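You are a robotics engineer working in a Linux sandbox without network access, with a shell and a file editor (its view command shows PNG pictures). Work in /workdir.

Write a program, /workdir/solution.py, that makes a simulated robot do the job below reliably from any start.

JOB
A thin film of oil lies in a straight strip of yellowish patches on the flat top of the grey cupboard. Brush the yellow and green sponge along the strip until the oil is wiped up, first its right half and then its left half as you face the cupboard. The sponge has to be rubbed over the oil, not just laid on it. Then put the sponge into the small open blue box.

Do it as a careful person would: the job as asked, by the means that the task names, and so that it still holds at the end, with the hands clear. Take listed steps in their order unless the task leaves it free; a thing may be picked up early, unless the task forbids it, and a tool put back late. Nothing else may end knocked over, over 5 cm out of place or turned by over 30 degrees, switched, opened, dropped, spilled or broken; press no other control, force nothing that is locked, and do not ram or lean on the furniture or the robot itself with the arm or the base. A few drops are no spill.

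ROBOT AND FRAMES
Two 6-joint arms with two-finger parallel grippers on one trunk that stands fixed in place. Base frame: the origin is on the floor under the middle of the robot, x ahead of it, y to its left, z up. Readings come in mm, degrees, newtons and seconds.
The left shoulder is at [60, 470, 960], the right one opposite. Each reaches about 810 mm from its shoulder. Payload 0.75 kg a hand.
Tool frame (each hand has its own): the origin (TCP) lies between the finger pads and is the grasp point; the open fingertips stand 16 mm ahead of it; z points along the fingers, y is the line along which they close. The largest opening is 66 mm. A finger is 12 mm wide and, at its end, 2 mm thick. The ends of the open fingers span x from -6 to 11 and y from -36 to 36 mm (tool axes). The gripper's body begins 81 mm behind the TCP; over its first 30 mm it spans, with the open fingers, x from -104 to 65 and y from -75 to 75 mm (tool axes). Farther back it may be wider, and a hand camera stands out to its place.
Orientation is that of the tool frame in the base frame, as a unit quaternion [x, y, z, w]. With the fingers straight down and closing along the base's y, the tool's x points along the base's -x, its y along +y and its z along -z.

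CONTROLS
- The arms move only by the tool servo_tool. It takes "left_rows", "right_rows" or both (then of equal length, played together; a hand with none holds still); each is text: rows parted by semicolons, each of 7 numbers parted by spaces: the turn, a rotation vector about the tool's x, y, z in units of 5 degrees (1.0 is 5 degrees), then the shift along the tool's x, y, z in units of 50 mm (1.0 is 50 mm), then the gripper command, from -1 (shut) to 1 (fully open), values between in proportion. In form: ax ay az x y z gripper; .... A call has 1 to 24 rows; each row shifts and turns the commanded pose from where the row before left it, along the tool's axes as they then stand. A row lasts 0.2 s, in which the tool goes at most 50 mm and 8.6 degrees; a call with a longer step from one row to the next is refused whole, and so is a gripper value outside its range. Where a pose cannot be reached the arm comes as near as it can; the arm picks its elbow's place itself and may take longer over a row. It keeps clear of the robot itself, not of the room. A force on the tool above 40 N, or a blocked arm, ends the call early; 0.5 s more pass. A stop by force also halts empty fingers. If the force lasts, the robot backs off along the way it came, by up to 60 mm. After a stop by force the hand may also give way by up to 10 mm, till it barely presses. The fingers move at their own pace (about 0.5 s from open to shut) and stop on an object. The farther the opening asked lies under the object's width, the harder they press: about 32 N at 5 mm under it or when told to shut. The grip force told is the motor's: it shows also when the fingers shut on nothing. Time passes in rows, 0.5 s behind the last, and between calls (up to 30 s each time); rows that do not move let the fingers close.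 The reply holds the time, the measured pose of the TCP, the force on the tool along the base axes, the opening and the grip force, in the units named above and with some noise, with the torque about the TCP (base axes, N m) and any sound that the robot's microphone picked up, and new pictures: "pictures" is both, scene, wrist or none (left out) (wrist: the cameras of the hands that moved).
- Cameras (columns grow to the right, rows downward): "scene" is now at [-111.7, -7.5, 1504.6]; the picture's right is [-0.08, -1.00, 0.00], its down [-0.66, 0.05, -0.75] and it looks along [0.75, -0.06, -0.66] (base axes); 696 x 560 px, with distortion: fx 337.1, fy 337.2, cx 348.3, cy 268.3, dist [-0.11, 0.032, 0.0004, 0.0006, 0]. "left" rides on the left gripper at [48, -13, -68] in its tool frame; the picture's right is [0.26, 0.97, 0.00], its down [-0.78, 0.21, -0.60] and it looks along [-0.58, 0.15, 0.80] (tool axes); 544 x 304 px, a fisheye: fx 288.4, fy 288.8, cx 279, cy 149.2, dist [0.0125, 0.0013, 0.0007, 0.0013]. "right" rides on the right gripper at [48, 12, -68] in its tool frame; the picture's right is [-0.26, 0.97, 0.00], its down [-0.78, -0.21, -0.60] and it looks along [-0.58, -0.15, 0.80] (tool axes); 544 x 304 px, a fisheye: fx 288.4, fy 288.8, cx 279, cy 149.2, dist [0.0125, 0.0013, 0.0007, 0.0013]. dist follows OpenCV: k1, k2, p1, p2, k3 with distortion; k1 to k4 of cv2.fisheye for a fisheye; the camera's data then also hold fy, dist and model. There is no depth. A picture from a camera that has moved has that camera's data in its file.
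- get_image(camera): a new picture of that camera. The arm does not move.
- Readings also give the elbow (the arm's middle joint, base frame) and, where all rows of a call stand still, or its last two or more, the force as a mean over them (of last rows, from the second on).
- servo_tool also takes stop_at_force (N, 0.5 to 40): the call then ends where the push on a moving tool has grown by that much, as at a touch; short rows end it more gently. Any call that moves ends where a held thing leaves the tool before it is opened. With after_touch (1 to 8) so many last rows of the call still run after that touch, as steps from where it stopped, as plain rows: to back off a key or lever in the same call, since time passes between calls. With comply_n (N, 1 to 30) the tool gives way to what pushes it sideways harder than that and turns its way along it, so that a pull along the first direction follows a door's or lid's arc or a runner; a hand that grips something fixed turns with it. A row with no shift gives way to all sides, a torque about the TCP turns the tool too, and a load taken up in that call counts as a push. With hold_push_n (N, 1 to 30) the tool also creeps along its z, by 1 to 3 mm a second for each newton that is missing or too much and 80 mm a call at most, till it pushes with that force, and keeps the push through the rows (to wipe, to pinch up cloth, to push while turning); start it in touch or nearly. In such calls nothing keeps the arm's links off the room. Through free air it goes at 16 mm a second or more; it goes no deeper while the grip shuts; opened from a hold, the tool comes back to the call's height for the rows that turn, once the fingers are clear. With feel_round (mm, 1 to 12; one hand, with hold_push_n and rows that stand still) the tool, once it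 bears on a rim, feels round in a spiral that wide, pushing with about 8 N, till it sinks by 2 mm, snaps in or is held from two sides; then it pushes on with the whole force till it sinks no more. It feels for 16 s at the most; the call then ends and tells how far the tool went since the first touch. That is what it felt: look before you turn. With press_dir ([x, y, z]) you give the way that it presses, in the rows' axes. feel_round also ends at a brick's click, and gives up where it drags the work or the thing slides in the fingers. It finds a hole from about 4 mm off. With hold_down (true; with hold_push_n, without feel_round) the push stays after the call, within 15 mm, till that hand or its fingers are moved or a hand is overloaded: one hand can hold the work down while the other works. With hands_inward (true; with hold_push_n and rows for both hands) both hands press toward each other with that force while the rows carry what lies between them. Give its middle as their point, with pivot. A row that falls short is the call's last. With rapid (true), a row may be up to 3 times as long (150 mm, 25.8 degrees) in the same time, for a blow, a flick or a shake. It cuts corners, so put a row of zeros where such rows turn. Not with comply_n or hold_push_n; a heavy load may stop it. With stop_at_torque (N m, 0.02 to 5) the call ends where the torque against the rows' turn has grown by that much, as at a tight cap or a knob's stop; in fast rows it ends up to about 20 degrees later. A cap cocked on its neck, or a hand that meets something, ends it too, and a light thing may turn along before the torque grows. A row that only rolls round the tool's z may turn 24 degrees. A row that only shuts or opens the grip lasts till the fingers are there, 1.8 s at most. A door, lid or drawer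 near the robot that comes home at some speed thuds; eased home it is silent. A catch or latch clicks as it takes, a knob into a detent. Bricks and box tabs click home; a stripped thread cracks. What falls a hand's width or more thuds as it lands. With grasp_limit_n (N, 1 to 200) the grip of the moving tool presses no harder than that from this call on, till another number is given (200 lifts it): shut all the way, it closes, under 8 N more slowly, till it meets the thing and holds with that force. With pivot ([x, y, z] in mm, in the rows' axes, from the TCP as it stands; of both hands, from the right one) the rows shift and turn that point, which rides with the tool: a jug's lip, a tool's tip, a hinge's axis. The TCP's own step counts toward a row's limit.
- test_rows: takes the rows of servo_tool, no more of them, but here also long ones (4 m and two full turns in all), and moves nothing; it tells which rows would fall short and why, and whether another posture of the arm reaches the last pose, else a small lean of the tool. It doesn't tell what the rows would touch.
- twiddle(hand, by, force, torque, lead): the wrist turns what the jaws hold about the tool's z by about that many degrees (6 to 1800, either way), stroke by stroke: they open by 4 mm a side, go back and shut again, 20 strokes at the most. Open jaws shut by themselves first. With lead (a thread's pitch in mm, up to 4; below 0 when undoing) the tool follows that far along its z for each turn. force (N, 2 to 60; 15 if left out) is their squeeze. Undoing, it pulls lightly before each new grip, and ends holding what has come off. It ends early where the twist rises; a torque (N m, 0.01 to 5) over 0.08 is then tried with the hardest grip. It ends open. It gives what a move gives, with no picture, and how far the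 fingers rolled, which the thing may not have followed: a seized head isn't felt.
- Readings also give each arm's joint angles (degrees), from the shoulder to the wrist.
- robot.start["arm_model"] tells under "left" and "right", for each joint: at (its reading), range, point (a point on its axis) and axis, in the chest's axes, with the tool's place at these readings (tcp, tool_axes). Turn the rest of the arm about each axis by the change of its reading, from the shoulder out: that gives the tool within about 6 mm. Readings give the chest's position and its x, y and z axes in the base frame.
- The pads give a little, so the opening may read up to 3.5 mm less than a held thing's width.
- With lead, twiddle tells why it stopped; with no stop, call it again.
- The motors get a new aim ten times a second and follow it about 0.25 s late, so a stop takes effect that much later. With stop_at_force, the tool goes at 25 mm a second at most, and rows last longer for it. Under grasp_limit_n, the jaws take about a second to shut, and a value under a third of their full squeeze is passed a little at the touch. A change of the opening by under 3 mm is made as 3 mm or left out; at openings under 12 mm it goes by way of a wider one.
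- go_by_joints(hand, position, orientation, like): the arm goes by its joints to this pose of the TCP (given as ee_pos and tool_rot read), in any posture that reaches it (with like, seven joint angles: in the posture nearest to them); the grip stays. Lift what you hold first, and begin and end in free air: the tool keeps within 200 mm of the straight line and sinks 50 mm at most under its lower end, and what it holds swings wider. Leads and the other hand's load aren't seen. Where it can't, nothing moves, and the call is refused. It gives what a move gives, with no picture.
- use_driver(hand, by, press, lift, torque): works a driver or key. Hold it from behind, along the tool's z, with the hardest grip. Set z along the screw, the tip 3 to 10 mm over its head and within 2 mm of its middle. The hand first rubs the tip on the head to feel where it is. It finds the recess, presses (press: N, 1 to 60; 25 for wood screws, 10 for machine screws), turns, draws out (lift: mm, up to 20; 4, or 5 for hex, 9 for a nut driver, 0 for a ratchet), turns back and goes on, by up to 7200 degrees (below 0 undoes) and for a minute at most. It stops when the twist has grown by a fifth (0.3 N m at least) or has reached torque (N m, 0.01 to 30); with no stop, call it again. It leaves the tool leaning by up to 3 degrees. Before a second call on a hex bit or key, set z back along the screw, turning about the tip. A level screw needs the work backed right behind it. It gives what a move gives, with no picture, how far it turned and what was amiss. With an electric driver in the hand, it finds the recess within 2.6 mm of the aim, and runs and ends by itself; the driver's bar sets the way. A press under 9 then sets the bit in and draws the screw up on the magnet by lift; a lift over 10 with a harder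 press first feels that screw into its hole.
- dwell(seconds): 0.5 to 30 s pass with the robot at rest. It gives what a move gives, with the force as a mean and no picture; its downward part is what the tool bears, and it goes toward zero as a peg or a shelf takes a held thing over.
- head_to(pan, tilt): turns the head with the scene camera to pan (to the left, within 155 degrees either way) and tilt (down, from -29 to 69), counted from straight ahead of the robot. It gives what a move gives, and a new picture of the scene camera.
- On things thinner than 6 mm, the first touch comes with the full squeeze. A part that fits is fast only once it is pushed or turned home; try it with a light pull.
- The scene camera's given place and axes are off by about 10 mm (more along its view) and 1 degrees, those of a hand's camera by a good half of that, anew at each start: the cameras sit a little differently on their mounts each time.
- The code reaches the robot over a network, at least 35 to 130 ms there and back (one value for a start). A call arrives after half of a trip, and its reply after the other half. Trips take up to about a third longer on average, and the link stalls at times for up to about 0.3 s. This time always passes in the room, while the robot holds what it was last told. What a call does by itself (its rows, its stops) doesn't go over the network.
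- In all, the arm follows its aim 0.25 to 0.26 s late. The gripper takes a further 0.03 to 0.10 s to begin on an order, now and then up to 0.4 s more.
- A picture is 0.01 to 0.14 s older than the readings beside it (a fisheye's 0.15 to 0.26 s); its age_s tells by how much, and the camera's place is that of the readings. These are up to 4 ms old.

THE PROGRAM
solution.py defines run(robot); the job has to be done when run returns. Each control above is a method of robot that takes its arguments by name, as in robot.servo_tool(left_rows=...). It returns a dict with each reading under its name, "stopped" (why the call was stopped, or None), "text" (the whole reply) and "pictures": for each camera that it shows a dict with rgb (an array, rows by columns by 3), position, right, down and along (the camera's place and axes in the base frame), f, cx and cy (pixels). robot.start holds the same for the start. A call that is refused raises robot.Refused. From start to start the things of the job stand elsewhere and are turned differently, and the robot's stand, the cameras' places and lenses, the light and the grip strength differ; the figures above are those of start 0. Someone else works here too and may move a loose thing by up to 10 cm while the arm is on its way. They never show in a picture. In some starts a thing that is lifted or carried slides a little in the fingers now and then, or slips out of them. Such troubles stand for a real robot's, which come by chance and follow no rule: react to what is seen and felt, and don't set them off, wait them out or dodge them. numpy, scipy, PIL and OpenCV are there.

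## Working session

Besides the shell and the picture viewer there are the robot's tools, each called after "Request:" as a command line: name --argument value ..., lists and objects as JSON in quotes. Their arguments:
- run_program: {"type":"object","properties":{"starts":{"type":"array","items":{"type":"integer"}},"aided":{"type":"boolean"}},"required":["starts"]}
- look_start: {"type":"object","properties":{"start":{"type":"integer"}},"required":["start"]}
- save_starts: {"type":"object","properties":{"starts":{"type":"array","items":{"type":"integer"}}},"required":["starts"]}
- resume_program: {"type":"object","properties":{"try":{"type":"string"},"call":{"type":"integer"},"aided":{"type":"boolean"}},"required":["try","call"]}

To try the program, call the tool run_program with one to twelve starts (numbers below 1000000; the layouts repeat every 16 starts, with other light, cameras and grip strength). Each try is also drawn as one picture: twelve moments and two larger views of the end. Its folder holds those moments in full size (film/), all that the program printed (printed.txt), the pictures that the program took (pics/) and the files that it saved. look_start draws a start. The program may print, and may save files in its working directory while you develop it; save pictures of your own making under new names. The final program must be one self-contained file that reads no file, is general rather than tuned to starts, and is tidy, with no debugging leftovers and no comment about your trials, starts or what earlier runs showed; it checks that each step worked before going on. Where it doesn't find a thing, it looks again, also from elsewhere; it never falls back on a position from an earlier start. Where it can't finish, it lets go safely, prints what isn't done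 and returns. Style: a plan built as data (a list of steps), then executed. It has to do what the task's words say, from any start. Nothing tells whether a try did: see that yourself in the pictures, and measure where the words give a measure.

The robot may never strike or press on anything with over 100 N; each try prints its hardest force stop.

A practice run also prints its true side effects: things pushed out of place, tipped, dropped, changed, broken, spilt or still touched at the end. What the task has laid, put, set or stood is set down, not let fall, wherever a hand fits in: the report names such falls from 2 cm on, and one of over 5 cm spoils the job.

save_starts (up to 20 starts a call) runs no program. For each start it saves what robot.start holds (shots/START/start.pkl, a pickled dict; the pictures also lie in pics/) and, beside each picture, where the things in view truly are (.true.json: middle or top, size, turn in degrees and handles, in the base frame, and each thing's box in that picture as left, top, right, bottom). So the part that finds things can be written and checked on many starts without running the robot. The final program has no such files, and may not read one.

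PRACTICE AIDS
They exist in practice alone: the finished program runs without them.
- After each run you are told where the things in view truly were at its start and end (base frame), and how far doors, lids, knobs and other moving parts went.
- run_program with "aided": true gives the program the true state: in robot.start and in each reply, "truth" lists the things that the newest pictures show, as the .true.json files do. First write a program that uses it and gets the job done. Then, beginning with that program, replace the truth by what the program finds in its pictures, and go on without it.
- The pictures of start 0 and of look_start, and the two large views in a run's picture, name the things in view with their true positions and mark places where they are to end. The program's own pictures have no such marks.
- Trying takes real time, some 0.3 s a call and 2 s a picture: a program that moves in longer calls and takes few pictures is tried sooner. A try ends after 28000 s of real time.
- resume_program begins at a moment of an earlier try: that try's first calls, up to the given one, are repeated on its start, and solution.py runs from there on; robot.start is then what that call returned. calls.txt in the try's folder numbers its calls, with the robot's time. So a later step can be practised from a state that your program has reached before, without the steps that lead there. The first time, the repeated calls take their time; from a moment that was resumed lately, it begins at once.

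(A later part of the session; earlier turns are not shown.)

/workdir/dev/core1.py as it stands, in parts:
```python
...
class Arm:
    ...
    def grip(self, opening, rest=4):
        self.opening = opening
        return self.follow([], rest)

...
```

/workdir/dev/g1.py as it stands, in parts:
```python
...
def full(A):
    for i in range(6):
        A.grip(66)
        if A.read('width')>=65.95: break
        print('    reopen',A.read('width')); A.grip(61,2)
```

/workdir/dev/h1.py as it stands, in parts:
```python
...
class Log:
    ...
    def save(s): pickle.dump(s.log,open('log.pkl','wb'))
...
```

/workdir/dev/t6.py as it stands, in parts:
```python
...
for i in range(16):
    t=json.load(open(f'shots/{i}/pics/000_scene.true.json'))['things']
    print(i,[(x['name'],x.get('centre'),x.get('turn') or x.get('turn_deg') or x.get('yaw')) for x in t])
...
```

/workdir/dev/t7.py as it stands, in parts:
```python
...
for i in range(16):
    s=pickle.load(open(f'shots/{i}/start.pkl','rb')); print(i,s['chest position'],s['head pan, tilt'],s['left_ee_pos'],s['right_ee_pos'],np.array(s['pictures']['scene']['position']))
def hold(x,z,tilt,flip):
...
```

View /workdir/dev/a.png

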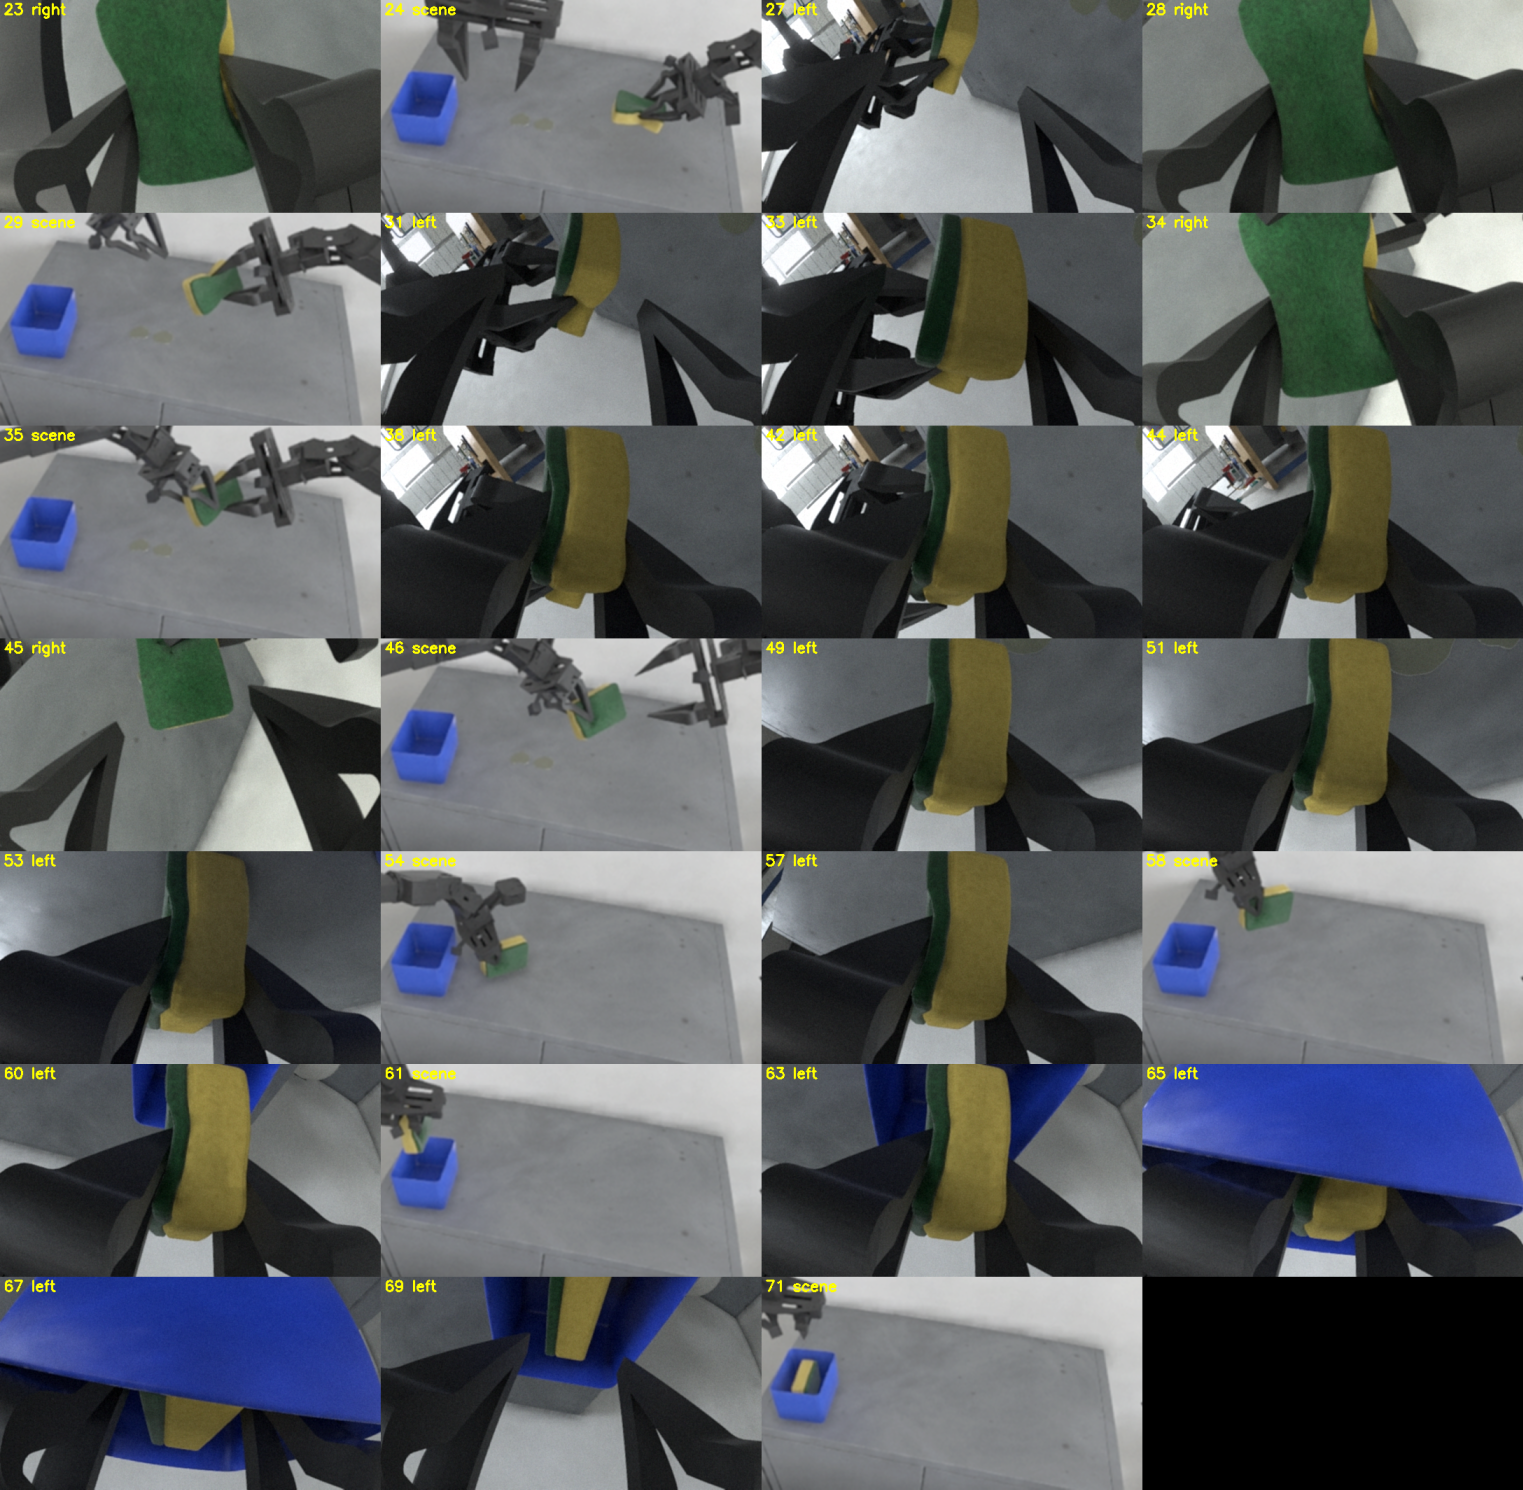

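```bash
cd /workdir && cat > dev/main.py <<'EOF'
"""Wipe a strip of oil off the cupboard with the sponge, then put the sponge into the blue box.

The right hand takes the sponge across its width and wipes the right half. The left hand takes it
over across its thickness, which leaves the fingers room to open inside the box, wipes the left
half and stands it in the box. Lengths are in mm, angles in degrees and forces in N.
"""
from collections import namedtuple
from itertools import product

import cv2
import numpy as np
from scipy.ndimage import map_coordinates, median_filter
from scipy.optimize import least_squares
from scipy.spatial.transform import Rotation


class Setback(Exception):
    """An action did not go as meant; its step may be tried again."""


# ---------------------------------------------------------------- geometry

UP = np.array([0.0, 0.0, 1.0])


def turn(vector):
    return cv2.Rodrigues(np.radians(np.array(vector, float)))[0]


def rx(angle):
    return turn([angle, 0, 0])


def ry(angle):
    return turn([0, angle, 0])


def rz(angle):
    return turn([0, 0, angle])


def unit(v):
    return v / (np.linalg.norm(v, axis=-1, keepdims=True) + 1e-12)


def bearing(v):
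    return np.degrees(np.arctan2(v[1], v[0]))


class Pose:
    """A frame with origin p and axes R. Calling it maps points out of that frame."""

    def __init__(self, p=(0, 0, 0), R=np.eye(3)):
        self.p, self.R = np.array(p, float), R

    def __matmul__(self, other):
        return Pose(self.p + self.R @ other.p, self.R @ other.R)

    def __call__(self, points):
        return np.asarray(points, float) @ self.R.T + self.p

    def inverse(self):
        return Pose(-self.R.T @ self.p, self.R.T)

    def moved(self, shift):
        return Pose(self.p + shift, self.R)

    def turned(self, R, pivot):
        return Pose(pivot + R @ (self.p - pivot), R @ self.R)

    def swing_to(self, other):
        return Rotation.from_matrix(self.R.T @ other.R).as_rotvec(degrees=True)

    def gap(self, other):
        return np.linalg.norm(other.p - self.p), np.linalg.norm(self.swing_to(other))

    def steps_to(self, other, longest, widest):
        distance, angle = self.gap(other)
        shares = np.linspace(0, 1, int(max(distance / longest, angle / widest)) + 2)[1:]
        return [Pose(self.p + s * (other.p - self.p), self.R @ turn(s * self.swing_to(other))) for s in shares]


class Block:
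    """The shape of a thing: a block with rounded corners, about its middle, with z up."""

    def __init__(self, name, size, radius, bevel=0.0, lying=np.eye(3)):
        half, arc, corner = np.array(size) / 2, np.radians(np.linspace(0, 90, 5)), []
        for slope in np.radians([0, 45, 90] if bevel else [0]):
            r = radius - bevel * (1 - np.cos(slope))
            corner += [half + [r * np.cos(a) - radius, r * np.sin(a) - radius, bevel * (np.sin(slope) - 1)]
                       for a in arc]
        self.name = name
        self.points = np.vstack([np.array(corner) * signs for signs in product((-1, 1), repeat=3)]) @ lying.T
        self.half = self.points.max(0)
        self.lattice = np.array(list(product(np.linspace(-1, 1, 5), repeat=3))) * self.half


# ---------------------------------------------------------------- the things and the hands

CUPBOARD_HEIGHT = 900.0
BOX_WALL = 3.0
BOX = Block("box", (130, 100, 80), 5)
FLAT, ON_SIDE, ON_END = SPONGE = [Block("sponge", (94, 64, 31), 7.4, 1.5, lying)
                                  for lying in (np.eye(3), rx(90), ry(90))]

FULL_OPENING = 66.0
FINGERTIP = np.array([5.0, 0.0, 15.3])
# Edges of a finger as its hand's camera sees them: from, to (y from the pad outward), samples.
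FINGER_EDGES = [((14.95, 12.9, -10.0), (9.85, 2.0, 15.3), 20),
                ((9.8, 0.0, 15.3), (0.0, 0.0, 15.3), 12),
                ((0.0, 0.0, 15.3), (-13.9, 3.66, -25.0), 20)]
# Cross-sections of a finger: z, least x, greatest x, thickness.
FINGER_SECTIONS = [(16, 0, 10, 2), (3, -4, 13, 8), (-10, -9, 15, 13), (-22, -13, 17, 17),
                   (-35, -17, 19, 20), (-50, -20, 20, 20), (-65, -20, 20, 20)]
# The gripper's rail, its camera and the bracket opposite the camera.
HAND_BODY = np.array([*product((-30, 30), range(-75, 76, 30), (-81, -130)),
                      *product((42, 65), (-24, 0, 24), (-64, -88)),
                      *product((-104, -65), (-24, 0, 24), (-95, -140))], float)


def pointing(tip, tilt, camera_ahead=False, roll=0.0):
    """The tool's pose with its fingertips at tip, pointing down and by tilt toward +x."""
    R = rx(-roll) @ ry(180 - tilt) @ rz(180 * camera_ahead)
    return Pose(tip - R @ FINGERTIP, R)


# How each hand holds the sponge: the way it lies, the tool's pose in its frame, the opening.
Grasp = namedtuple("Grasp", "block hold opening")
GRASPS = {"right": Grasp(FLAT, pointing([0, 0, -5], 35, True), 35.0),
          "left": Grasp(ON_SIDE, pointing([-18, 0, 3], 25), 14.0)}
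# The sponge is as wide as the open hand, so the rolled hand lowers one finger beside it, moves
# over until the other finger is past the far side, and straightens: tip y, tip z, roll, pace.
ROLL_IN = [(5, 51, 11, 20), (5, 33, 11, 6), (5, 19, 11, 4), (-2, 19, 11, 2), (-3.5, 11, 0, 2.5)]
HANDOVER = Pose([430, 0, 160], rz(139) @ ry(12) @ rx(-53))
FLAT_TO_SIDE = Pose(R=rz(180) @ rx(-90))


# ---------------------------------------------------------------- vision

# pose is where the camera sees a thing; level is that pose with the camera's tilt error taken out.
Sighting = namedtuple("Sighting", "block pose level misfit")


def camera_pose(picture):
    axes = np.array([picture["right"], picture["down"], picture["along"]], float).T
    return Pose(picture["position"], Rotation.from_matrix(axes).as_matrix())


def sample(image, uv):
    return map_coordinates(image, [uv[..., 1], uv[..., 0]], order=1, mode="nearest")


def grown(mask, pixels):
    return cv2.dilate(mask.astype(np.uint8), np.ones((2 * pixels + 1,) * 2, np.uint8)) > 0


class View:
    """A white-balanced picture with its camera. The pose's tilt is in doubt about the pivot."""

    def __init__(self, picture, pose, pivot=None):
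        self.pose, self.pivot = pose, pivot
        self.fisheye = picture.get("model") == "fisheye"
        self.K = np.array([[picture["f"], 0, picture["cx"]],
                           [0, picture.get("fy", picture["f"]), picture["cy"]], [0, 0, 1.0]])
        self.dist = np.array(picture.get("dist", np.zeros(5)), float)
        self.rgb = cv2.GaussianBlur(np.asarray(picture["rgb"], np.float32), (0, 0), 0.9)
        some = self.rgb[::4, ::4].reshape(-1, 3)
        grey = some[(some.min(1) > 45) & (some.min(1) > 0.72 * some.max(1)) & (some.max(1) < 245)]
        if len(grey) > 100:
            self.rgb /= np.median(grey / grey.mean(1, keepdims=True), axis=0)

    def lens(self, X):
        k = self.dist
        if self.fisheye:
            r = np.hypot(X[..., 0], X[..., 1]) + 1e-12
            t = np.arctan2(r, X[..., 2])
            scale = t * (1 + k[0] * t**2 + k[1] * t**4 + k[2] * t**6 + k[3] * t**8) / r
            x, y = X[..., 0] * scale, X[..., 1] * scale
        else:
            depth = np.maximum(X[..., 2], 1.0)
            a, b = X[..., 0] / depth, X[..., 1] / depth
            r = a * a + b * b
            scale = 1 + k[0] * r + k[1] * r**2 + k[4] * r**3
            x = a * scale + 2 * k[2] * a * b + k[3] * (r + 2 * a * a)
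            y = b * scale + k[2] * (r + 2 * b * b) + 2 * k[3] * a * b
        return np.stack([self.K[0, 0] * x + self.K[0, 2], self.K[1, 1] * y + self.K[1, 2]], -1)

    def project(self, points):
        return self.lens(self.pose.inverse()(points))

    def rays(self, uv):
        model = cv2.fisheye if self.fisheye else cv2
        xy = model.undistortPoints(np.array(uv, float).reshape(-1, 1, 2), self.K, self.dist)[:, 0]
        return unit(np.c_[xy, np.ones(len(xy))] @ self.pose.R.T)

    def at_height(self, uv, z):
        rays = self.rays(uv)
        return self.pose.p + rays * (z - self.pose.p[2]) / np.minimum(rays[:, 2:], -1e-3)

    def in_frame(self, uv):
        return ((uv > 3) & (uv < np.array(self.rgb.shape[1::-1]) - 4)).all(-1)

    def mask(self, name):
        r, g, b = np.moveaxis(self.rgb, 2, 0)
        if name == "box":
            found = b - np.maximum(r, g) > 0.33 * (b + 12)
        else:
            found = (g - np.maximum(r, b) > 0.12 * (g + 12)) | ((g - b > 0.26 * (g + 12)) & (r < 1.3 * g))
        found = cv2.morphologyEx(found.astype(np.uint8), cv2.MORPH_CLOSE, np.ones((3, 3)))
        return cv2.morphologyEx(found, cv2.MORPH_OPEN, np.ones((3, 3)))

    def sharpest(self, uv, across, reach):
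        """Slide each point along its direction onto the sharpest edge within reach."""
        step = across[:, None]
        probe = uv[:, None] + step * np.arange(-reach, reach, 0.1)[:, None]
        contrast = sum((sample(c, probe + step) - sample(c, probe - step))**2 for c in np.moveaxis(self.rgb, 2, 0))
        return probe[np.arange(len(uv)), contrast.argmax(1)]

    def outlines(self, name):
        """Edge points of the largest regions that have the thing's colours."""
        contours, _ = cv2.findContours(self.mask(name), cv2.RETR_EXTERNAL, cv2.CHAIN_APPROX_NONE)
        for contour in sorted(contours, key=cv2.contourArea, reverse=True)[:6]:
            uv = contour[:, 0].astype(float)
            across = unit(np.roll(uv, -3, 0) - np.roll(uv, 3, 0))[:, ::-1] * [-1, 1]
            edge = self.sharpest(uv, across, 2.4)[self.in_frame(uv)]
            if len(edge) >= 40:
                yield edge[::1 + len(edge) // 300]

    def silhouette(self, points):
        drawn = np.zeros(self.rgb.shape[:2], np.uint8)
        uv = np.clip(self.project(points), -5000, 5000).round().astype(np.int32)
        return cv2.fillConvexPoly(drawn, cv2.convexHull(uv), 1) > 0

    def shows(self, name, place, least):
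        """Whether the thing's colours fill that share of a sighting's place and don't spread past it."""
        mask, inside = self.mask(name), self.silhouette(place.level(place.block.points))
        filled, strayed = mask[inside].sum(), mask[grown(inside, 20) & ~grown(inside, 2)].sum()
        return filled > least * inside.sum() and strayed < 0.02 * inside.sum()


def fit_block(view, edge, block, guess, doubt):
    """Fit a block's silhouette to edge points. doubt is the guess's: three shifts, three turns."""
    rays = view.rays(edge)
    ahead = unit(rays.mean(0))
    side = unit(np.cross(view.pose.R[:, 1], ahead))
    axes = np.c_[side, np.cross(ahead, side), ahead]

    def flat(X):
        X = X @ axes
        return X[:, :2] / np.maximum(X[:, 2:], 0.05 * np.linalg.norm(X, axis=1, keepdims=True)) * view.K[0, 0]

    def poses(x):
        level = Pose(guess.p + x[:3], rz(x[5]) @ guess.R)
        return level.turned(turn([x[3], x[4], 0]), level.p if view.pivot is None else view.pivot), level

    def outside(x):
        points = flat(poses(x)[0](block.points) - view.pose.p)
        hull = points[cv2.convexHull(points.astype(np.float32), returnPoints=False)[:, 0]]
        normals = unit(np.roll(hull, -1, 0) - hull)[:, ::-1] * [1, -1]
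        return (seen @ normals.T - (hull * normals).sum(1)).max(1)

    def cost(x, scale):
        d = outside(x)
        return scale * np.r_[np.sign(d) * np.sqrt(np.log1p((d / scale)**2) * 100 / len(d)), x / doubt]

    seen, x = flat(rays), np.zeros(6)
    for scale in (4.0, 1.0):
        x = least_squares(cost, x, args=(scale,), max_nfev=30, ftol=1e-4, x_scale=5.0).x
    return Sighting(block, *poses(x), np.minimum(np.abs(outside(x)), 3).mean())


def find_block(view, blocks, top):
    """The best sighting of one of the blocks resting on the cupboard's top, or None."""
    sightings = []
    for edge, block in product(view.outlines(blocks[0].name), blocks):
        height = top + block.half[2]
        middle = view.at_height(edge.mean(0), height)[0]
        size = np.ptp(edge, axis=0).max() / np.ptp(view.project(middle + block.points), axis=0).max()
        if not (200 < middle[0] < 850 and abs(middle[1]) < 620 and 0.4 < size < 2.5):
            continue
        for heading in range(0, 180, 45):
            fit = fit_block(view, edge, block, Pose(middle, rz(heading)), [500, 500, 5, 1, 1, 500])
            resting = Pose(view.at_height(view.project(fit.level.p), height)[0], fit.level.R)
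            if fit.misfit < 1.2 and abs(fit.level.p[2] - height) < 50:
                sightings.append(fit._replace(pose=resting, level=resting))
    return min(sightings, key=lambda sighting: sighting.misfit, default=None)


def oil_patches(view, top):
    """The middles of the patches on the cupboard's top that are yellower than their surroundings."""
    cell = 2.5
    x, y = np.mgrid[250:800:cell, -450:550:cell]
    uv = view.project(np.dstack([x, y, np.full(x.shape, top)]))
    r, g, b = (sample(c, uv) + 5 for c in np.moveaxis(view.rgb, 2, 0))
    covered = grown(view.mask("sponge") | view.mask("box"), 3)
    bare = view.in_frame(uv) & (sample(covered.astype(float), uv) == 0) & (g > 0.5 * np.median(g))
    if not bare.any():
        return np.empty((0, 3))
    yellow = np.log((r + g) / 2 / b)
    yellow = cv2.GaussianBlur(np.where(bare, yellow, np.median(yellow[bare])), (0, 0), 1.2)
    yellow -= cv2.resize(median_filter(yellow[::4, ::4], 11), yellow.shape[::-1])
    count, labels, stats, _ = cv2.connectedComponentsWithStats((bare & (yellow > 0.1)).astype(np.uint8))
    patches = [(x[labels == i].mean(), y[labels == i].mean(), top) for i in range(1, count)
               if stats[i, 4] * cell**2 > 180 and stats[i, 2:4].max() * cell < 70]
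    return np.array(patches).reshape(-1, 3)


def find_strip(view, top):
    """The longest straight, unbroken row of oil patches, from right to left, or None."""
    patches, best = oil_patches(view, top), []
    for first, second in product(patches, repeat=2):
        if second[1] <= first[1]:
            continue
        along, aside, _ = Pose(first, rz(bearing(second - first))).inverse()(patches).T
        row = [i for i in np.argsort(along) if along[i] > -1 and abs(aside[i]) < 15]
        row = np.split(row, np.flatnonzero(np.diff(along[row]) > 75) + 1)[0]
        best = max(best, patches[row], key=len)
    return best if len(best) >= 3 else None


def seat_camera(view, mount, opening):
    """A hand camera's true place on its hand, from the fingers' edges, and the share that match."""
    points, along = [], []
    for a, b, count in FINGER_EDGES:
        a, b = np.array(a), np.array(b)
        points.append(a + (b - a) * np.linspace(0.1, 0.9, count)[:, None] + [0, opening / 2, 0])
        along.append(np.tile(unit(b - a), (count, 1)))
    points = np.vstack(points + [p * [1, -1, 1] for p in points])
    along = np.vstack(along + [a * [-1, 1, -1] for a in along])

    def drawn(x):
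        to_camera = (mount @ Pose(x[:3], turn(x[3:]))).inverse()
        uv = view.lens(to_camera(points))
        return uv, unit(view.lens(to_camera(points + 0.1 * along)) - uv)[:, ::-1] * [-1, 1]

    def cost(x, edge, across):
        return np.r_[((drawn(x)[0] - edge) * across).sum(1), x / [12, 12, 15, 1, 1, 1]]

    light = np.log(view.rgb.max(2) + 30)
    shifts = np.mgrid[-15:15.1:0.75, -15:15.1:0.75, -21:21.1:1.5].reshape(3, -1).T
    uv, step = view.lens(mount.inverse()(points[::3]) - shifts[:, None]), 2.5 * drawn(np.zeros(6))[1][::3]
    score = np.tanh((sample(light, uv + step) - sample(light, uv - step)) / 0.2).mean(1)
    x = np.r_[shifts[score.argmax()], 0, 0, 0]
    for reach in (4, 3, 2):
        uv, across = drawn(x)
        result = least_squares(cost, x, args=(view.sharpest(uv, across, reach), across), loss="soft_l1", f_scale=0.5)
        x = result.x
    return mount @ Pose(x[:3], turn(x[3:])), np.mean(np.abs(result.fun[:-6]) < 0.8)


# ---------------------------------------------------------------- arms

class Arm:
    """One arm with its gripper and camera. Paths are lists of joint angles."""

    # How far friction leaves each joint behind its command.
    SLACK = np.array([0.12, 0.8, 0.3, 0.1, 0.2, 0.15])
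    ROLL_LIMIT = 173.0

    def __init__(self, robot, side, readings):
        self.robot, self.side, self.readings, self.grasp = robot, side, readings, GRASPS[side]
        model = robot.start["arm_model"][side]
        chain = np.array([model["point"][1], model["point"][3], model["point"][5], model["tcp"]], float)
        self.shoulder = chain[0] + robot.start["chest position"]
        self.upper, self.fore, self.hand = np.linalg.norm(np.diff(chain, axis=0), axis=1)
        self.span = self.upper + self.fore - 6
        self.sense = np.zeros(6)
        self.opening = FULL_OPENING
        self.hold = None
        self.given_mount = self.pose.inverse() @ camera_pose(robot.start["pictures"][side])
        self.mount, self.mount_match = self.given_mount, 0.0

    def read(self, name):
        return np.array(self.readings[f"{self.side}_{name}"], float)

    @property
    def pose(self):
        return Pose(self.read("ee_pos"), Rotation.from_quat(self.read("tool_rot")).as_matrix())

    def holds(self):
        if self.read("grasp_force") < 1.2:
            self.hold = None
        return self.hold is not None

    def forward(self, q):
        upper, fore = rz(q[0]) @ ry(q[1]), rz(q[0]) @ ry(q[1] + q[2])
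        R = fore @ rz(q[3]) @ ry(q[4]) @ rz(q[5])
        return Pose(self.shoulder + upper[:, 2] * self.upper + fore[:, 2] * self.fore + R[:, 2] * self.hand, R)

    def wrist(self, pose):
        return pose.p - pose.R[:, 2] * self.hand - self.shoulder

    def joints(self, pose, roll_near=0.0):
        """The joint angles that come nearest to a pose."""
        wrist = self.wrist(pose)
        a, b, d = self.upper, self.fore, min(np.linalg.norm(wrist), self.span)
        bend, inner, rise = np.degrees(np.arccos(np.clip(
            [(d * d - a * a - b * b) / (2 * a * b), (d * d + a * a - b * b) / (2 * a * d), unit(wrist)[2]], -1, 1)))
        M = (rz(bearing(wrist)) @ ry(rise - inner + bend)).T @ pose.R
        roll = roll_near + (bearing(M[2] * [-1, 1, 1]) - roll_near + 180) % 360 - 180
        return np.array([bearing(wrist), rise - inner, bend, bearing(M[:, 2]),
                         np.degrees(np.arccos(np.clip(M[2, 2], -1, 1))),
                         np.clip(roll, -self.ROLL_LIMIT, self.ROLL_LIMIT)])

    def ease(self, pose):
        """What a pose leaves of the arm's reach and of the wrist's range; below 0 it can't be taken."""
        q = self.joints(pose)
        return min(self.span - np.linalg.norm(self.wrist(pose)), 130 - abs(q[3]), q[4] - 10, 123 - q[4])

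    def leaned(self, pose, pivot):
        """The pose, leaned about the pivot toward the shoulder just enough to be within reach."""
        axis = unit(np.cross(pivot - self.shoulder, UP))
        poses = (pose.turned(turn(angle * axis), pivot) for angle in range(0, 46, 2))
        return next((p for p in poses if np.linalg.norm(self.wrist(p)) < self.span - 5), pose)

    def fingers(self, opening):
        return np.array([(x, sign * (opening / 2 + thickness), z)
                         for z, *sides, thickness in FINGER_SECTIONS for x in sides for sign in (-1, 1)])

    def load(self):
        return self.hold.inverse()(self.grasp.block.lattice) if self.hold else np.empty((0, 3))

    def bulk(self):
        """Points all over the hand and what it holds, in the tool's frame."""
        return np.vstack([HAND_BODY, self.fingers(self.opening), self.load()])

    def line(self, poses, pace):
        """The path through poses in straight lines, at pace mm a row."""
        path = [self.joints(poses[0])]
        for a, b in zip(poses, poses[1:]):
            for pose in a.steps_to(b, pace, min(7, pace)):
                path.append(self.joints(pose, path[-1][5]))
        return path[1:]

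    def arc(self, start, goal):
        """The path on which all joints turn evenly."""
        a, b = self.joints(start), self.joints(goal)
        return list(np.linspace(a, b, int(max(start.gap(goal)[0] / 28, np.abs(b - a).max() / 7)) + 2)[1:])

    def follow(self, path, rest=1):
        """Play a path, leading each joint by its slack. False if it was cut short harmlessly."""
        q = self.joints(self.pose)
        aims = [self.forward(q + self.SLACK * self.sense)]
        for before, after in zip([q] + path, path):
            self.sense = np.clip(self.sense + (after - before) / 0.06, -1, 1)
            aims += aims[-1].steps_to(self.forward(after + self.SLACK * self.sense), 48, 8.4)
        aims += aims[-1:] * rest
        rows = [np.r_[a.swing_to(b) / 5, a.inverse()(b.p) / 50, 2 * self.opening / FULL_OPENING - 1]
                for a, b in zip(aims, aims[1:])]
        for i in range(0, len(rows), 24):
            text = "; ".join(" ".join(f"{value:.5f}" for value in row) for row in rows[i:i + 24])
            reply = self.robot.servo_tool(**{f"{self.side}_rows": text})
            self.readings.update(reply)
            if reply["stopped"]:
                self.sense = np.zeros(6)
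            if self.hold and not self.holds():
                raise Setback("the sponge slipped out of the fingers")
            if reply["stopped"] and "left the tool" not in reply["stopped"]:
                raise Setback(reply["stopped"])
            if reply["stopped"]:
                return False
        return True

    def move(self, route, rest=1):
        """Follow route(), anew from where the arm stands if the sponge only shifted in the grip."""
        if not any(self.follow(route(), rest) for _ in range(4)):
            raise Setback(f"the {self.side} arm keeps being stopped")

    def slide(self, *goals, pace=12):
        self.move(lambda: self.line([self.pose, *goals], pace))

    def set_opening(self, opening):
        self.opening, self.hold = opening, None
        self.move(list, rest=5)

    def open_fully(self):
        """The fingers may stop a little short of the full opening; then they take a new run-up."""
        for _ in range(8):
            if self.read("width") >= FULL_OPENING - 0.05:
                return
            if self.opening == FULL_OPENING:
                self.set_opening(FULL_OPENING - 5)
            self.set_opening(FULL_OPENING)

    def take(self, sponge):
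        """Close the fingers on the sponge, whose frame is given."""
        hold = sponge.inverse() @ self.pose
        self.set_opening(self.grasp.opening)
        self.hold = hold
        return self.holds()

    def view(self):
        picture = self.robot.get_image(camera=self.side)["pictures"][self.side]
        if self.mount_match < 0.95 and self.read("width") > FULL_OPENING - 2:
            mount, match = seat_camera(View(picture, Pose()), self.given_mount, self.read("width"))
            debug('seat', self.side, mount.p, match)
            if match > max(self.mount_match, 0.7):
                self.mount, self.mount_match = mount, match
        return View(picture, self.pose @ self.mount, self.pose.p)


EOF
cat > dev/ld.py <<'EOF'
import pickle,json,glob,sys,time,numpy as np
np.set_printoptions(precision=1,suppress=True,linewidth=200)
exec(open('/workdir/dev/main.py').read())
debug=print
def runlog(n): return pickle.load(open(sorted(glob.glob('/workdir/runs/%03d_*'%n))[0]+'/log.pkl','rb'))
def tyaw(t):
    if 'yaw' in t: return (t['yaw']+90)%180
    c=np.array(t['corners'])[:,:2]; e=max((c[1]-c[0],c[2]-c[1]),key=np.linalg.norm); return bearing(e)%180
EOF
cat > dev/t8.py <<'EOF'
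exec(open('dev/ld.py').read())
for i in range(16):
    s=pickle.load(open(f'shots/{i}/start.pkl','rb')); p=s['pictures']['scene']
    t=json.load(open(f'shots/{i}/pics/000_scene.true.json'))['things']
    v=View(p,camera_pose(p)); t0=time.time(); out=[i]
    for bl,tr in ((SPONGE,t[0]),([BOX],t[1])):
        f=find_block(v,bl,900)
        out+=['|',None] if f is None else ['|',bl.index(f.block),f.level.p-tr['centre'],round((bearing(f.level.R[:,0])-tyaw(tr)+90)%180-90,1),round(f.misfit,2),v.shows(f.block.name,f,.3)]
    st=find_strip(v,900)
    print(*out,len(oil_patches(v,900)),None if st is None else st[:,:2].round().tolist(),round(time.time()-t0,1))
EOF
python3 dev/t8.py
```

```text
0 | 0 [ -1.9 -13.4  -0.5] 0.2 0.42 True | None 4 [[507.0, -39.0], [509.0, 11.0], [507.0, 59.0], [508.0, 108.0]] 1.1
1 | 0 [17.3 -3.5 -0.5] 1.2 0.63 True | 0 [10.2 11.4  0. ] 1.5 0.99 True 4 [[422.0, -67.0], [423.0, -16.0], [420.0, 35.0], [420.0, 87.0]] 1.2
2 | 0 [-4.3  9.8 -0.5] 1.0 0.58 True | 0 [-14.5   8.5   0. ] 1.6 0.33 True 4 [[450.0, -9.0], [451.0, 41.0], [448.0, 90.0], [447.0, 141.0]] 1.5
3 | 0 [ 1.1  2.6 -0.5] 3.6 0.5 True | 0 [-9.  -7.9  0. ] 1.0 0.32 True 4 [[456.0, -20.0], [457.0, 28.0], [454.0, 77.0], [454.0, 127.0]] 1.5
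4 | 0 [-12.8   2.2  -0.5] 0.9 0.36 True | 0 [-15.4   3.1   0. ] 1.0 0.35 True 4 [[444.0, -18.0], [446.0, 32.0], [443.0, 82.0], [444.0, 133.0]] 1.1
5 | 0 [ 23.1 -11.5  -0.5] -0.6 0.24 True | 0 [24.3 -8.7  0. ] -0.0 0.66 True 4 [[484.0, -31.0], [486.0, 19.0], [484.0, 70.0], [484.0, 121.0]] 1.3
6 | 0 [ 21.6 -11.   -0.5] -0.3 0.67 True | 0 [17.4  7.   0. ] 0.5 0.65 True 4 [[477.0, -22.0], [479.0, 28.0], [476.0, 79.0], [477.0, 132.0]] 1.2
7 | 0 [10.6  6.7 -0.5] 1.0 0.27 True | None 4 [[464.0, -13.0], [465.0, 37.0], [462.0, 86.0], [462.0, 137.0]] 1.3
8 | 0 [ 3.  -3.  -0.5] -3.5 0.96 True | None 4 [[458.0, -76.0], [461.0, -28.0], [457.0, 19.0], [458.0, 69.0]] 2.1
9 | 0 [  8.3 -16.   -0.5] 1.0 0.38 True | 0 [ 11.3 -15.5   0. ] -0.7 0.46 True 4 [[518.0, -87.0], [520.0, -37.0], [518.0, 13.0], [519.0, 64.0]] 1.5
10 | 0 [-31.1  -0.8  -0.5] -1.1 0.32 True | None 4 [[429.0, -70.0], [432.0, -21.0], [430.0, 29.0], [431.0, 80.0]] 1.0
11 | 0 [-3.  -2.7 -0.5] 0.2 0.38 True | None 4 [[504.0, -25.0], [506.0, 24.0], [502.0, 73.0], [503.0, 123.0]] 1.5
12 | 0 [16.9  8.5 -0.5] -1.1 0.6 True | 0 [19.7 22.   0. ] 0.7 0.87 True 4 [[426.0, 42.0], [428.0, 92.0], [425.0, 143.0], [427.0, 195.0]] 1.3
13 | 0 [ 8.7 15.1 -0.5] 0.4 0.56 True | None 4 [[464.0, 46.0], [465.0, 95.0], [462.0, 145.0], [462.0, 196.0]] 1.0
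14 | 0 [-2.5  8.4 -0.5] -0.5 0.39 True | 0 [-8.3  6.7  0. ] 3.3 0.46 True 4 [[454.0, -12.0], [456.0, 36.0], [453.0, 86.0], [453.0, 137.0]] 1.8
15 | 0 [13.3  0.8 -0.5] 2.3 0.37 True | None 4 [[469.0, -66.0], [470.0, -16.0], [467.0, 35.0], [467.0, 87.0]] 2.4
```

```bash
cd /workdir && cat >> dev/ld.py <<'EOF'
from PIL import Image
def draw(v,name,f=None,centre=None,w=50,k=4,rgb=None):
    im=(255*(np.clip(v.rgb,0,255)/255)**.7).astype(np.uint8)
    im=cv2.resize(im,None,fx=k,fy=k,interpolation=cv2.INTER_CUBIC)
    if f is not None:
        h=cv2.convexHull(((v.project(f.pose(f.block.points))+.5)*k).astype(np.int32)); cv2.polylines(im,[h],True,(255,255,255),1)
    for e in v.outlines(name):
        for u in e: cv2.circle(im,tuple(((u+.5)*k).astype(int).tolist()),1,(255,0,0),-1)
    if centre is None: return im
    c=v.project(centre)*k
    return cv2.getRectSubPix(im,(2*w*k,2*w*k),(float(c[0]),float(c[1])))
def sheet(ims,n,name='dev/a.png'):
    ims=list(ims)
    while len(ims)%n: ims.append(ims[0]*0)
    Image.fromarray(np.vstack([np.hstack(ims[i:i+n]) for i in range(0,len(ims),n)])).save(name)
EOF
cat > dev/t9.py <<'EOF'
exec(open('dev/ld.py').read())
ims=[]
for i in (8,3,2,12,5,13):
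    s=pickle.load(open(f'shots/{i}/start.pkl','rb')); p=s['pictures']['scene']
    v=View(p,camera_pose(p)); f=find_block(v,SPONGE,900)
    e=min(v.outlines('sponge'),key=lambda e:np.linalg.norm(e.mean(0)-v.project(f.level.p)))
    print(i,[[(round(g.misfit,2),round(g.level.p[2]-900-b.half[2])) for g in [min((fit_block(v,e,b,Pose(v.at_height(e.mean(0),900+b.half[2])[0],rz(h)),[500,500,5,1,1,500]) for h in range(0,180,45)),key=lambda g:g.misfit)]] for b in SPONGE])
    ims.append(draw(v,'sponge',f,f.level.p,32,5))
sheet(ims,3)
L=runlog(9)
for i in (27,31,33,38,44,49,51,53,57,60,63):
    o=L[i][2]; p=o['pictures']['left']; j=max(k for k in range(i) if 'left_ee_pos' in L[k][2]); m=L[j][2]
    P=Pose(m['left_ee_pos'],Rotation.from_quat(m['left_tool_rot']).as_matrix())
    mount=P.inverse()@camera_pose(p)
    if i==27: M,mm=seat_camera(View(L[0][2]['pictures']['left'],Pose()),mount,66); print(M.p,mm)
    v=View(p,P@M); t=[t for t in o['truth'] if t['name']=='sponge'][0]
    g=(HANDOVER.moved([0,0,900])@Pose([0,0,-8])@FLAT_TO_SIDE) if i<35 else P@GRASPS['left'].hold.inverse()
    v.pose=g.inverse()@v.pose
    f=fit_block(v,next(v.outlines('sponge')),ON_SIDE,Pose(),[8,8,8,6,6,6])
    print(i,f.pose.p,Pose().swing_to(f.pose),round(f.misfit,2),'truth',g.inverse()(t['centre']),t['top_z']-t['centre'][2],round((g@f.pose)(ON_SIDE.points)[:,2].max()-(g@f.pose).p[2],1))
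EOF
python3 dev/t9.py
```

```text
8 [[(np.float64(0.96), -16)], [(np.float64(1.21), 3)], [(np.float64(1.64), 2)]]
3 [[(np.float64(0.5), -9)], [(np.float64(1.54), 1)], [(np.float64(1.03), -12)]]
2 [[(np.float64(0.58), -6)], [(np.float64(0.98), 0)], [(np.float64(1.87), 3)]]
12 [[(np.float64(0.6), -4)], [(np.float64(1.6), 1)], [(np.float64(1.26), -5)]]
5 [[(np.float64(0.24), 5)], [(np.float64(1.08), 10)], [(np.float64(1.89), 4)]]
13 [[(np.float64(0.56), -5)], [(np.float64(0.89), -5)], [(np.float64(1.85), 3)]]
[ 47.7 -11.1 -64.5] 0.9711538461538461
27 [ 5.1 -0.8  3.8] [0.8 3.1 2.8] 1.31 truth [ 5.3 -2.5  2.7] 35.0 39.4
31 [ 4.4 -3.   4.5] [-0.1  2.7  1.3] 1.52 truth [ 5.  -3.2  4.8] 36.0 40.1
33 [ 4.6 -4.6  6.7] [-0.4  3.1 -1.1] 1.89 truth [ 5.5 -4.4  6.4] 36.0 40.8
38 [5.6 9.2 3.1] [-4.7  8.1 12.4] 2.31 truth [3.6 0.2 8.7] 35.0 34.8
44 [13.8  8.6  4.4] [1.1 5.3 6.6] 2.09 truth [2.9 0.2 6.9] 38.0 37.2
49 [12.   8.4  4.3] [1.1 6.2 7. ] 2.05 truth [3.3 1.6 8.5] 37.0 36.5
51 [13.   8.4  4.1] [1.  5.5 6.5] 2.13 truth [3.6 0.8 7.6] 37.0 35.9
53 [13.8  8.1  5.3] [1.6 3.9 5.8] 2.34 truth [ 4.  -0.5  8.6] 36.0 35.1
57 [13.8  8.6  5. ] [1.3 5.5 6.5] 2.1 truth [2.9 1.  7.4] 37.0 36.2
60 [13.9 10.7  5.3] [2.2 3.5 8.5] 1.9 truth [4.8 2.2 8.7] 36.0 34.5
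63 [15.8  9.4  3.9] [1.8 4.9 6.4] 1.98 truth [5.  2.3 8.5] 36.0 35.6
```

View /workdir/dev/a.png

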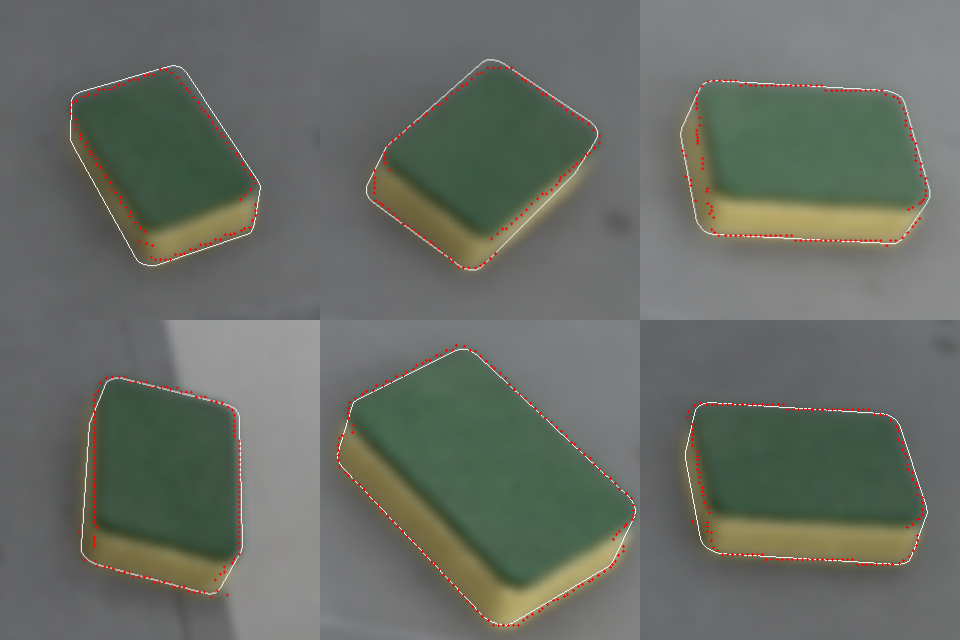

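```bash
cd /workdir && python3 - <<'EOF'
s=open('dev/main.py').read()
a=s.index('    def mask(self, name):'); b=s.index('    def outlines(self, name):')
s=s[:a]+'''    def tint(self, name):
        """How strongly each pixel has the thing's colours."""
        r, g, b = np.moveaxis(self.rgb, 2, 0)
        return (b - np.maximum(r, g)) / (b + 12) if name == "box" else (g - b) / (g + 12)

    def mask(self, name):
        r, g, tint = self.rgb[..., 0], self.rgb[..., 1], self.tint(name)
        if name == "box":
            found = tint > 0.33
        else:
            found = ((tint > 0.12) & (g - r > 0.12 * (g + 12))) | ((tint > 0.26) & (r < 1.3 * g))
        found = cv2.morphologyEx(found.astype(np.uint8), cv2.MORPH_CLOSE, np.ones((3, 3)))
        return cv2.morphologyEx(found, cv2.MORPH_OPEN, np.ones((3, 3)))

'''+s[b:]
s=s.replace('''def grown(mask, pixels):''','''def sharpest(images, uv, across, reach):
    """Slide each point along its direction onto the sharpest edge within reach."""
    step = across[:, None]
    probe = uv[:, None] + step * np.arange(-reach, reach, 0.1)[:, None]
    contrast = sum((sample(image, probe + step) - sample(image, probe - step))**2 for image in images)
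    return probe[np.arange(len(uv)), contrast.argmax(1)]


def grown(mask, pixels):''')
s=s.replace("self.sharpest(uv, across, 2.4)","sharpest([self.tint(name)], uv, across, 2.4)")
s=s.replace("""        result = least_squares(cost, x, args=(view.sharpest(uv, across, reach), across), loss="soft_l1", f_scale=0.5)""","""        edge = sharpest(np.moveaxis(view.rgb, 2, 0), uv, across, reach)
        result = least_squares(cost, x, args=(edge, across), loss="soft_l1", f_scale=0.5)""")
open('dev/main.py','w').write(s)
EOF
cat > dev/t10.py <<'EOF'
exec(open('dev/ld.py').read())
L=runlog(9); M=None
sh=sharpest
for i in range(2,15,2):
    o=L[i][2]; p=o['pictures']['right']; m=L[i-1][2]
    P=Pose(m['right_ee_pos'],Rotation.from_quat(m['right_tool_rot']).as_matrix())
    if M is None: M,mm=seat_camera(View(p,Pose()),P.inverse()@camera_pose(p),66)
    v=View(p,P@M,P.p); t=[t for t in o['truth'] if t['name']=='sponge'][0]
    out=[]
    for mode in (0,1):
        sharpest=sh if mode==0 else (lambda im,*a: sh(np.moveaxis(v.rgb,2,0),*a))
        f=fit_block(v,next(v.outlines('sponge')),FLAT,Pose(t['centre'],rz(101)),[500,500,8,3,3,500])
        out+=[f.level.p-t['centre'],(f.pose.inverse()@P)(FINGERTIP),round(bearing(f.level.R[:,0]),1),round(f.misfit,2),'|']
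    print(i,*out)
EOF
python3 dev/t8.py | cut -c1-100; python3 dev/t9.py | head -10; python3 dev/t10.py
```

```text
0 | 0 [ -4.  -13.1  -0.5] -0.3 0.35 True | 0 [ -2.  -24.8   0. ] -0.6 1.18 True 4 [[507.0, -39.0], [
1 | 0 [15.5 -0.8 -0.5] 1.3 0.34 True | 0 [10.2 11.   0. ] 1.7 0.87 True 4 [[422.0, -67.0], [423.0, -
2 | 0 [-6.4 10.8 -0.5] 1.0 0.27 True | 0 [-14.3   8.2   0. ] 0.9 0.36 True 4 [[450.0, -9.0], [451.0,
3 | 0 [-1.5  0.9 -0.5] 0.6 0.32 True | 0 [-8.5 -8.2  0. ] 0.7 0.35 True 4 [[456.0, -20.0], [457.0, 2
4 | 0 [-14.8   3.2  -0.5] 1.0 0.27 True | 0 [-15.1   2.8   0. ] 0.7 0.34 True 4 [[444.0, -18.0], [44
5 | 0 [ 21.5 -11.7  -0.5] -0.6 0.24 True | 0 [24.1 -8.7  0. ] -0.0 0.54 True 4 [[484.0, -31.0], [486
6 | 0 [19.9 -7.3 -0.5] 0.7 0.53 True | 0 [17.9  6.4  0. ] 0.5 0.65 True 4 [[477.0, -22.0], [479.0, 2
7 | 0 [ 9.2  7.9 -0.5] 1.1 0.2 True | None 4 [[464.0, -13.0], [465.0, 37.0], [462.0, 86.0], [462.0, 
8 | 0 [ 0.3 -1.3 -0.5] -0.2 0.32 True | None 4 [[458.0, -76.0], [461.0, -28.0], [457.0, 19.0], [458.
9 | 0 [  6.3 -16.6  -0.5] -1.0 0.25 True | 0 [ 11.2 -15.9   0. ] -0.9 0.41 True 4 [[518.0, -87.0], [
10 | 0 [-33.1  -1.2  -0.5] -0.5 0.35 True | None 4 [[429.0, -70.0], [432.0, -21.0], [430.0, 29.0], [
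11 | 0 [-4.4 -2.7 -0.5] -0.2 0.33 True | None 4 [[504.0, -25.0], [506.0, 24.0], [502.0, 73.0], [503.
12 | 0 [15.3 11.3 -0.5] 0.8 0.25 True | 0 [19.7 21.2  0. ] 0.5 0.91 True 4 [[426.0, 42.0], [428.0, 9
13 | 0 [ 6.4 16.9 -0.5] 1.2 0.28 True | None 4 [[464.0, 46.0], [465.0, 95.0], [462.0, 145.0], [462.0
14 | 0 [-4.6  9.3 -0.5] -0.1 0.23 True | 0 [-6.9  5.9  0. ] 0.9 0.31 True 4 [[454.0, -12.0], [456.0,
15 | 0 [11.8  1.5 -0.5] 2.0 0.28 True | None 4 [[469.0, -66.0], [470.0, -16.0], [467.0, 35.0], [467.
8 [[(np.float64(0.32), -10)], [(np.float64(1.55), 0)], [(np.float64(1.67), 5)]]
3 [[(np.float64(0.32), 1)], [(np.float64(1.76), -2)], [(np.float64(1.14), -8)]]
2 [[(np.float64(0.27), 0)], [(np.float64(1.04), 5)], [(np.float64(1.88), 1)]]
12 [[(np.float64(0.25), 3)], [(np.float64(1.65), -3)], [(np.float64(1.26), -3)]]
5 [[(np.float64(0.24), 11)], [(np.float64(1.21), 12)], [(np.float64(1.92), 5)]]
13 [[(np.float64(0.28), 5)], [(np.float64(0.81), 2)], [(np.float64(1.94), 3)]]
[ 47.7 -11.1 -64.5] 0.9711538461538461
27 [ 6.4 -1.4  1.8] [-0.7  1.1  2.2] 1.21 truth [ 5.3 -2.5  2.7] 35.0 40.4
31 [ 5.7 -2.6  3.6] [0.1 3.  1. ] 1.53 truth [ 5.  -3.2  4.8] 36.0 40.1
33 [ 5.1 -3.8  6.1] [-1.4  3.  -0.6] 1.88 truth [ 5.5 -4.4  6.4] 36.0 40.5
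2 [-3.8  2.  -2.4] [-4.3 -2.9 84. ] 103.8 0.28 | [-3.9  2.5 -2.2] [-4.8 -2.9 83.9] 103.9 0.29 |
4 [-3.9  2.3 -1.9] [ 0.6  3.8 48.7] 104.0 0.31 | [-3.8  2.9 -1.8] [ 0.2  4.1 48.6] 104.0 0.3 |
6 [-4.5  2.5 -3.8] [-0.2  3.4 34.4] 104.0 0.35 | [-4.1  3.  -3.7] [-0.5  3.8 34.3] 103.9 0.3 |
8 [-4.7  2.4 -1.4] [-1.8  4.  20.6] 104.3 0.34 | [-4.8  3.  -0.9] [-2.3  4.  20.3] 104.2 0.45 |
10 [-4.5  2.5 -1.7] [ 0.9 -0.1 16.8] 104.4 0.46 | [-4.4  3.  -1.3] [ 0.6  0.  16.6] 104.4 0.43 |
12 [-3.2  0.7 -2. ] [ 0.4 -1.1 10.7] 105.0 0.43 | [-3.3  1.1 -1.5] [ 0.1 -1.  10.4] 105.1 0.51 |
14 [-3.9  1.1 -2.1] [-0.2 -0.5 -2.1] 105.1 0.77 | [-4.   1.4 -1.4] [-0.3 -0.4 -2.6] 105.3 0.71 |
```

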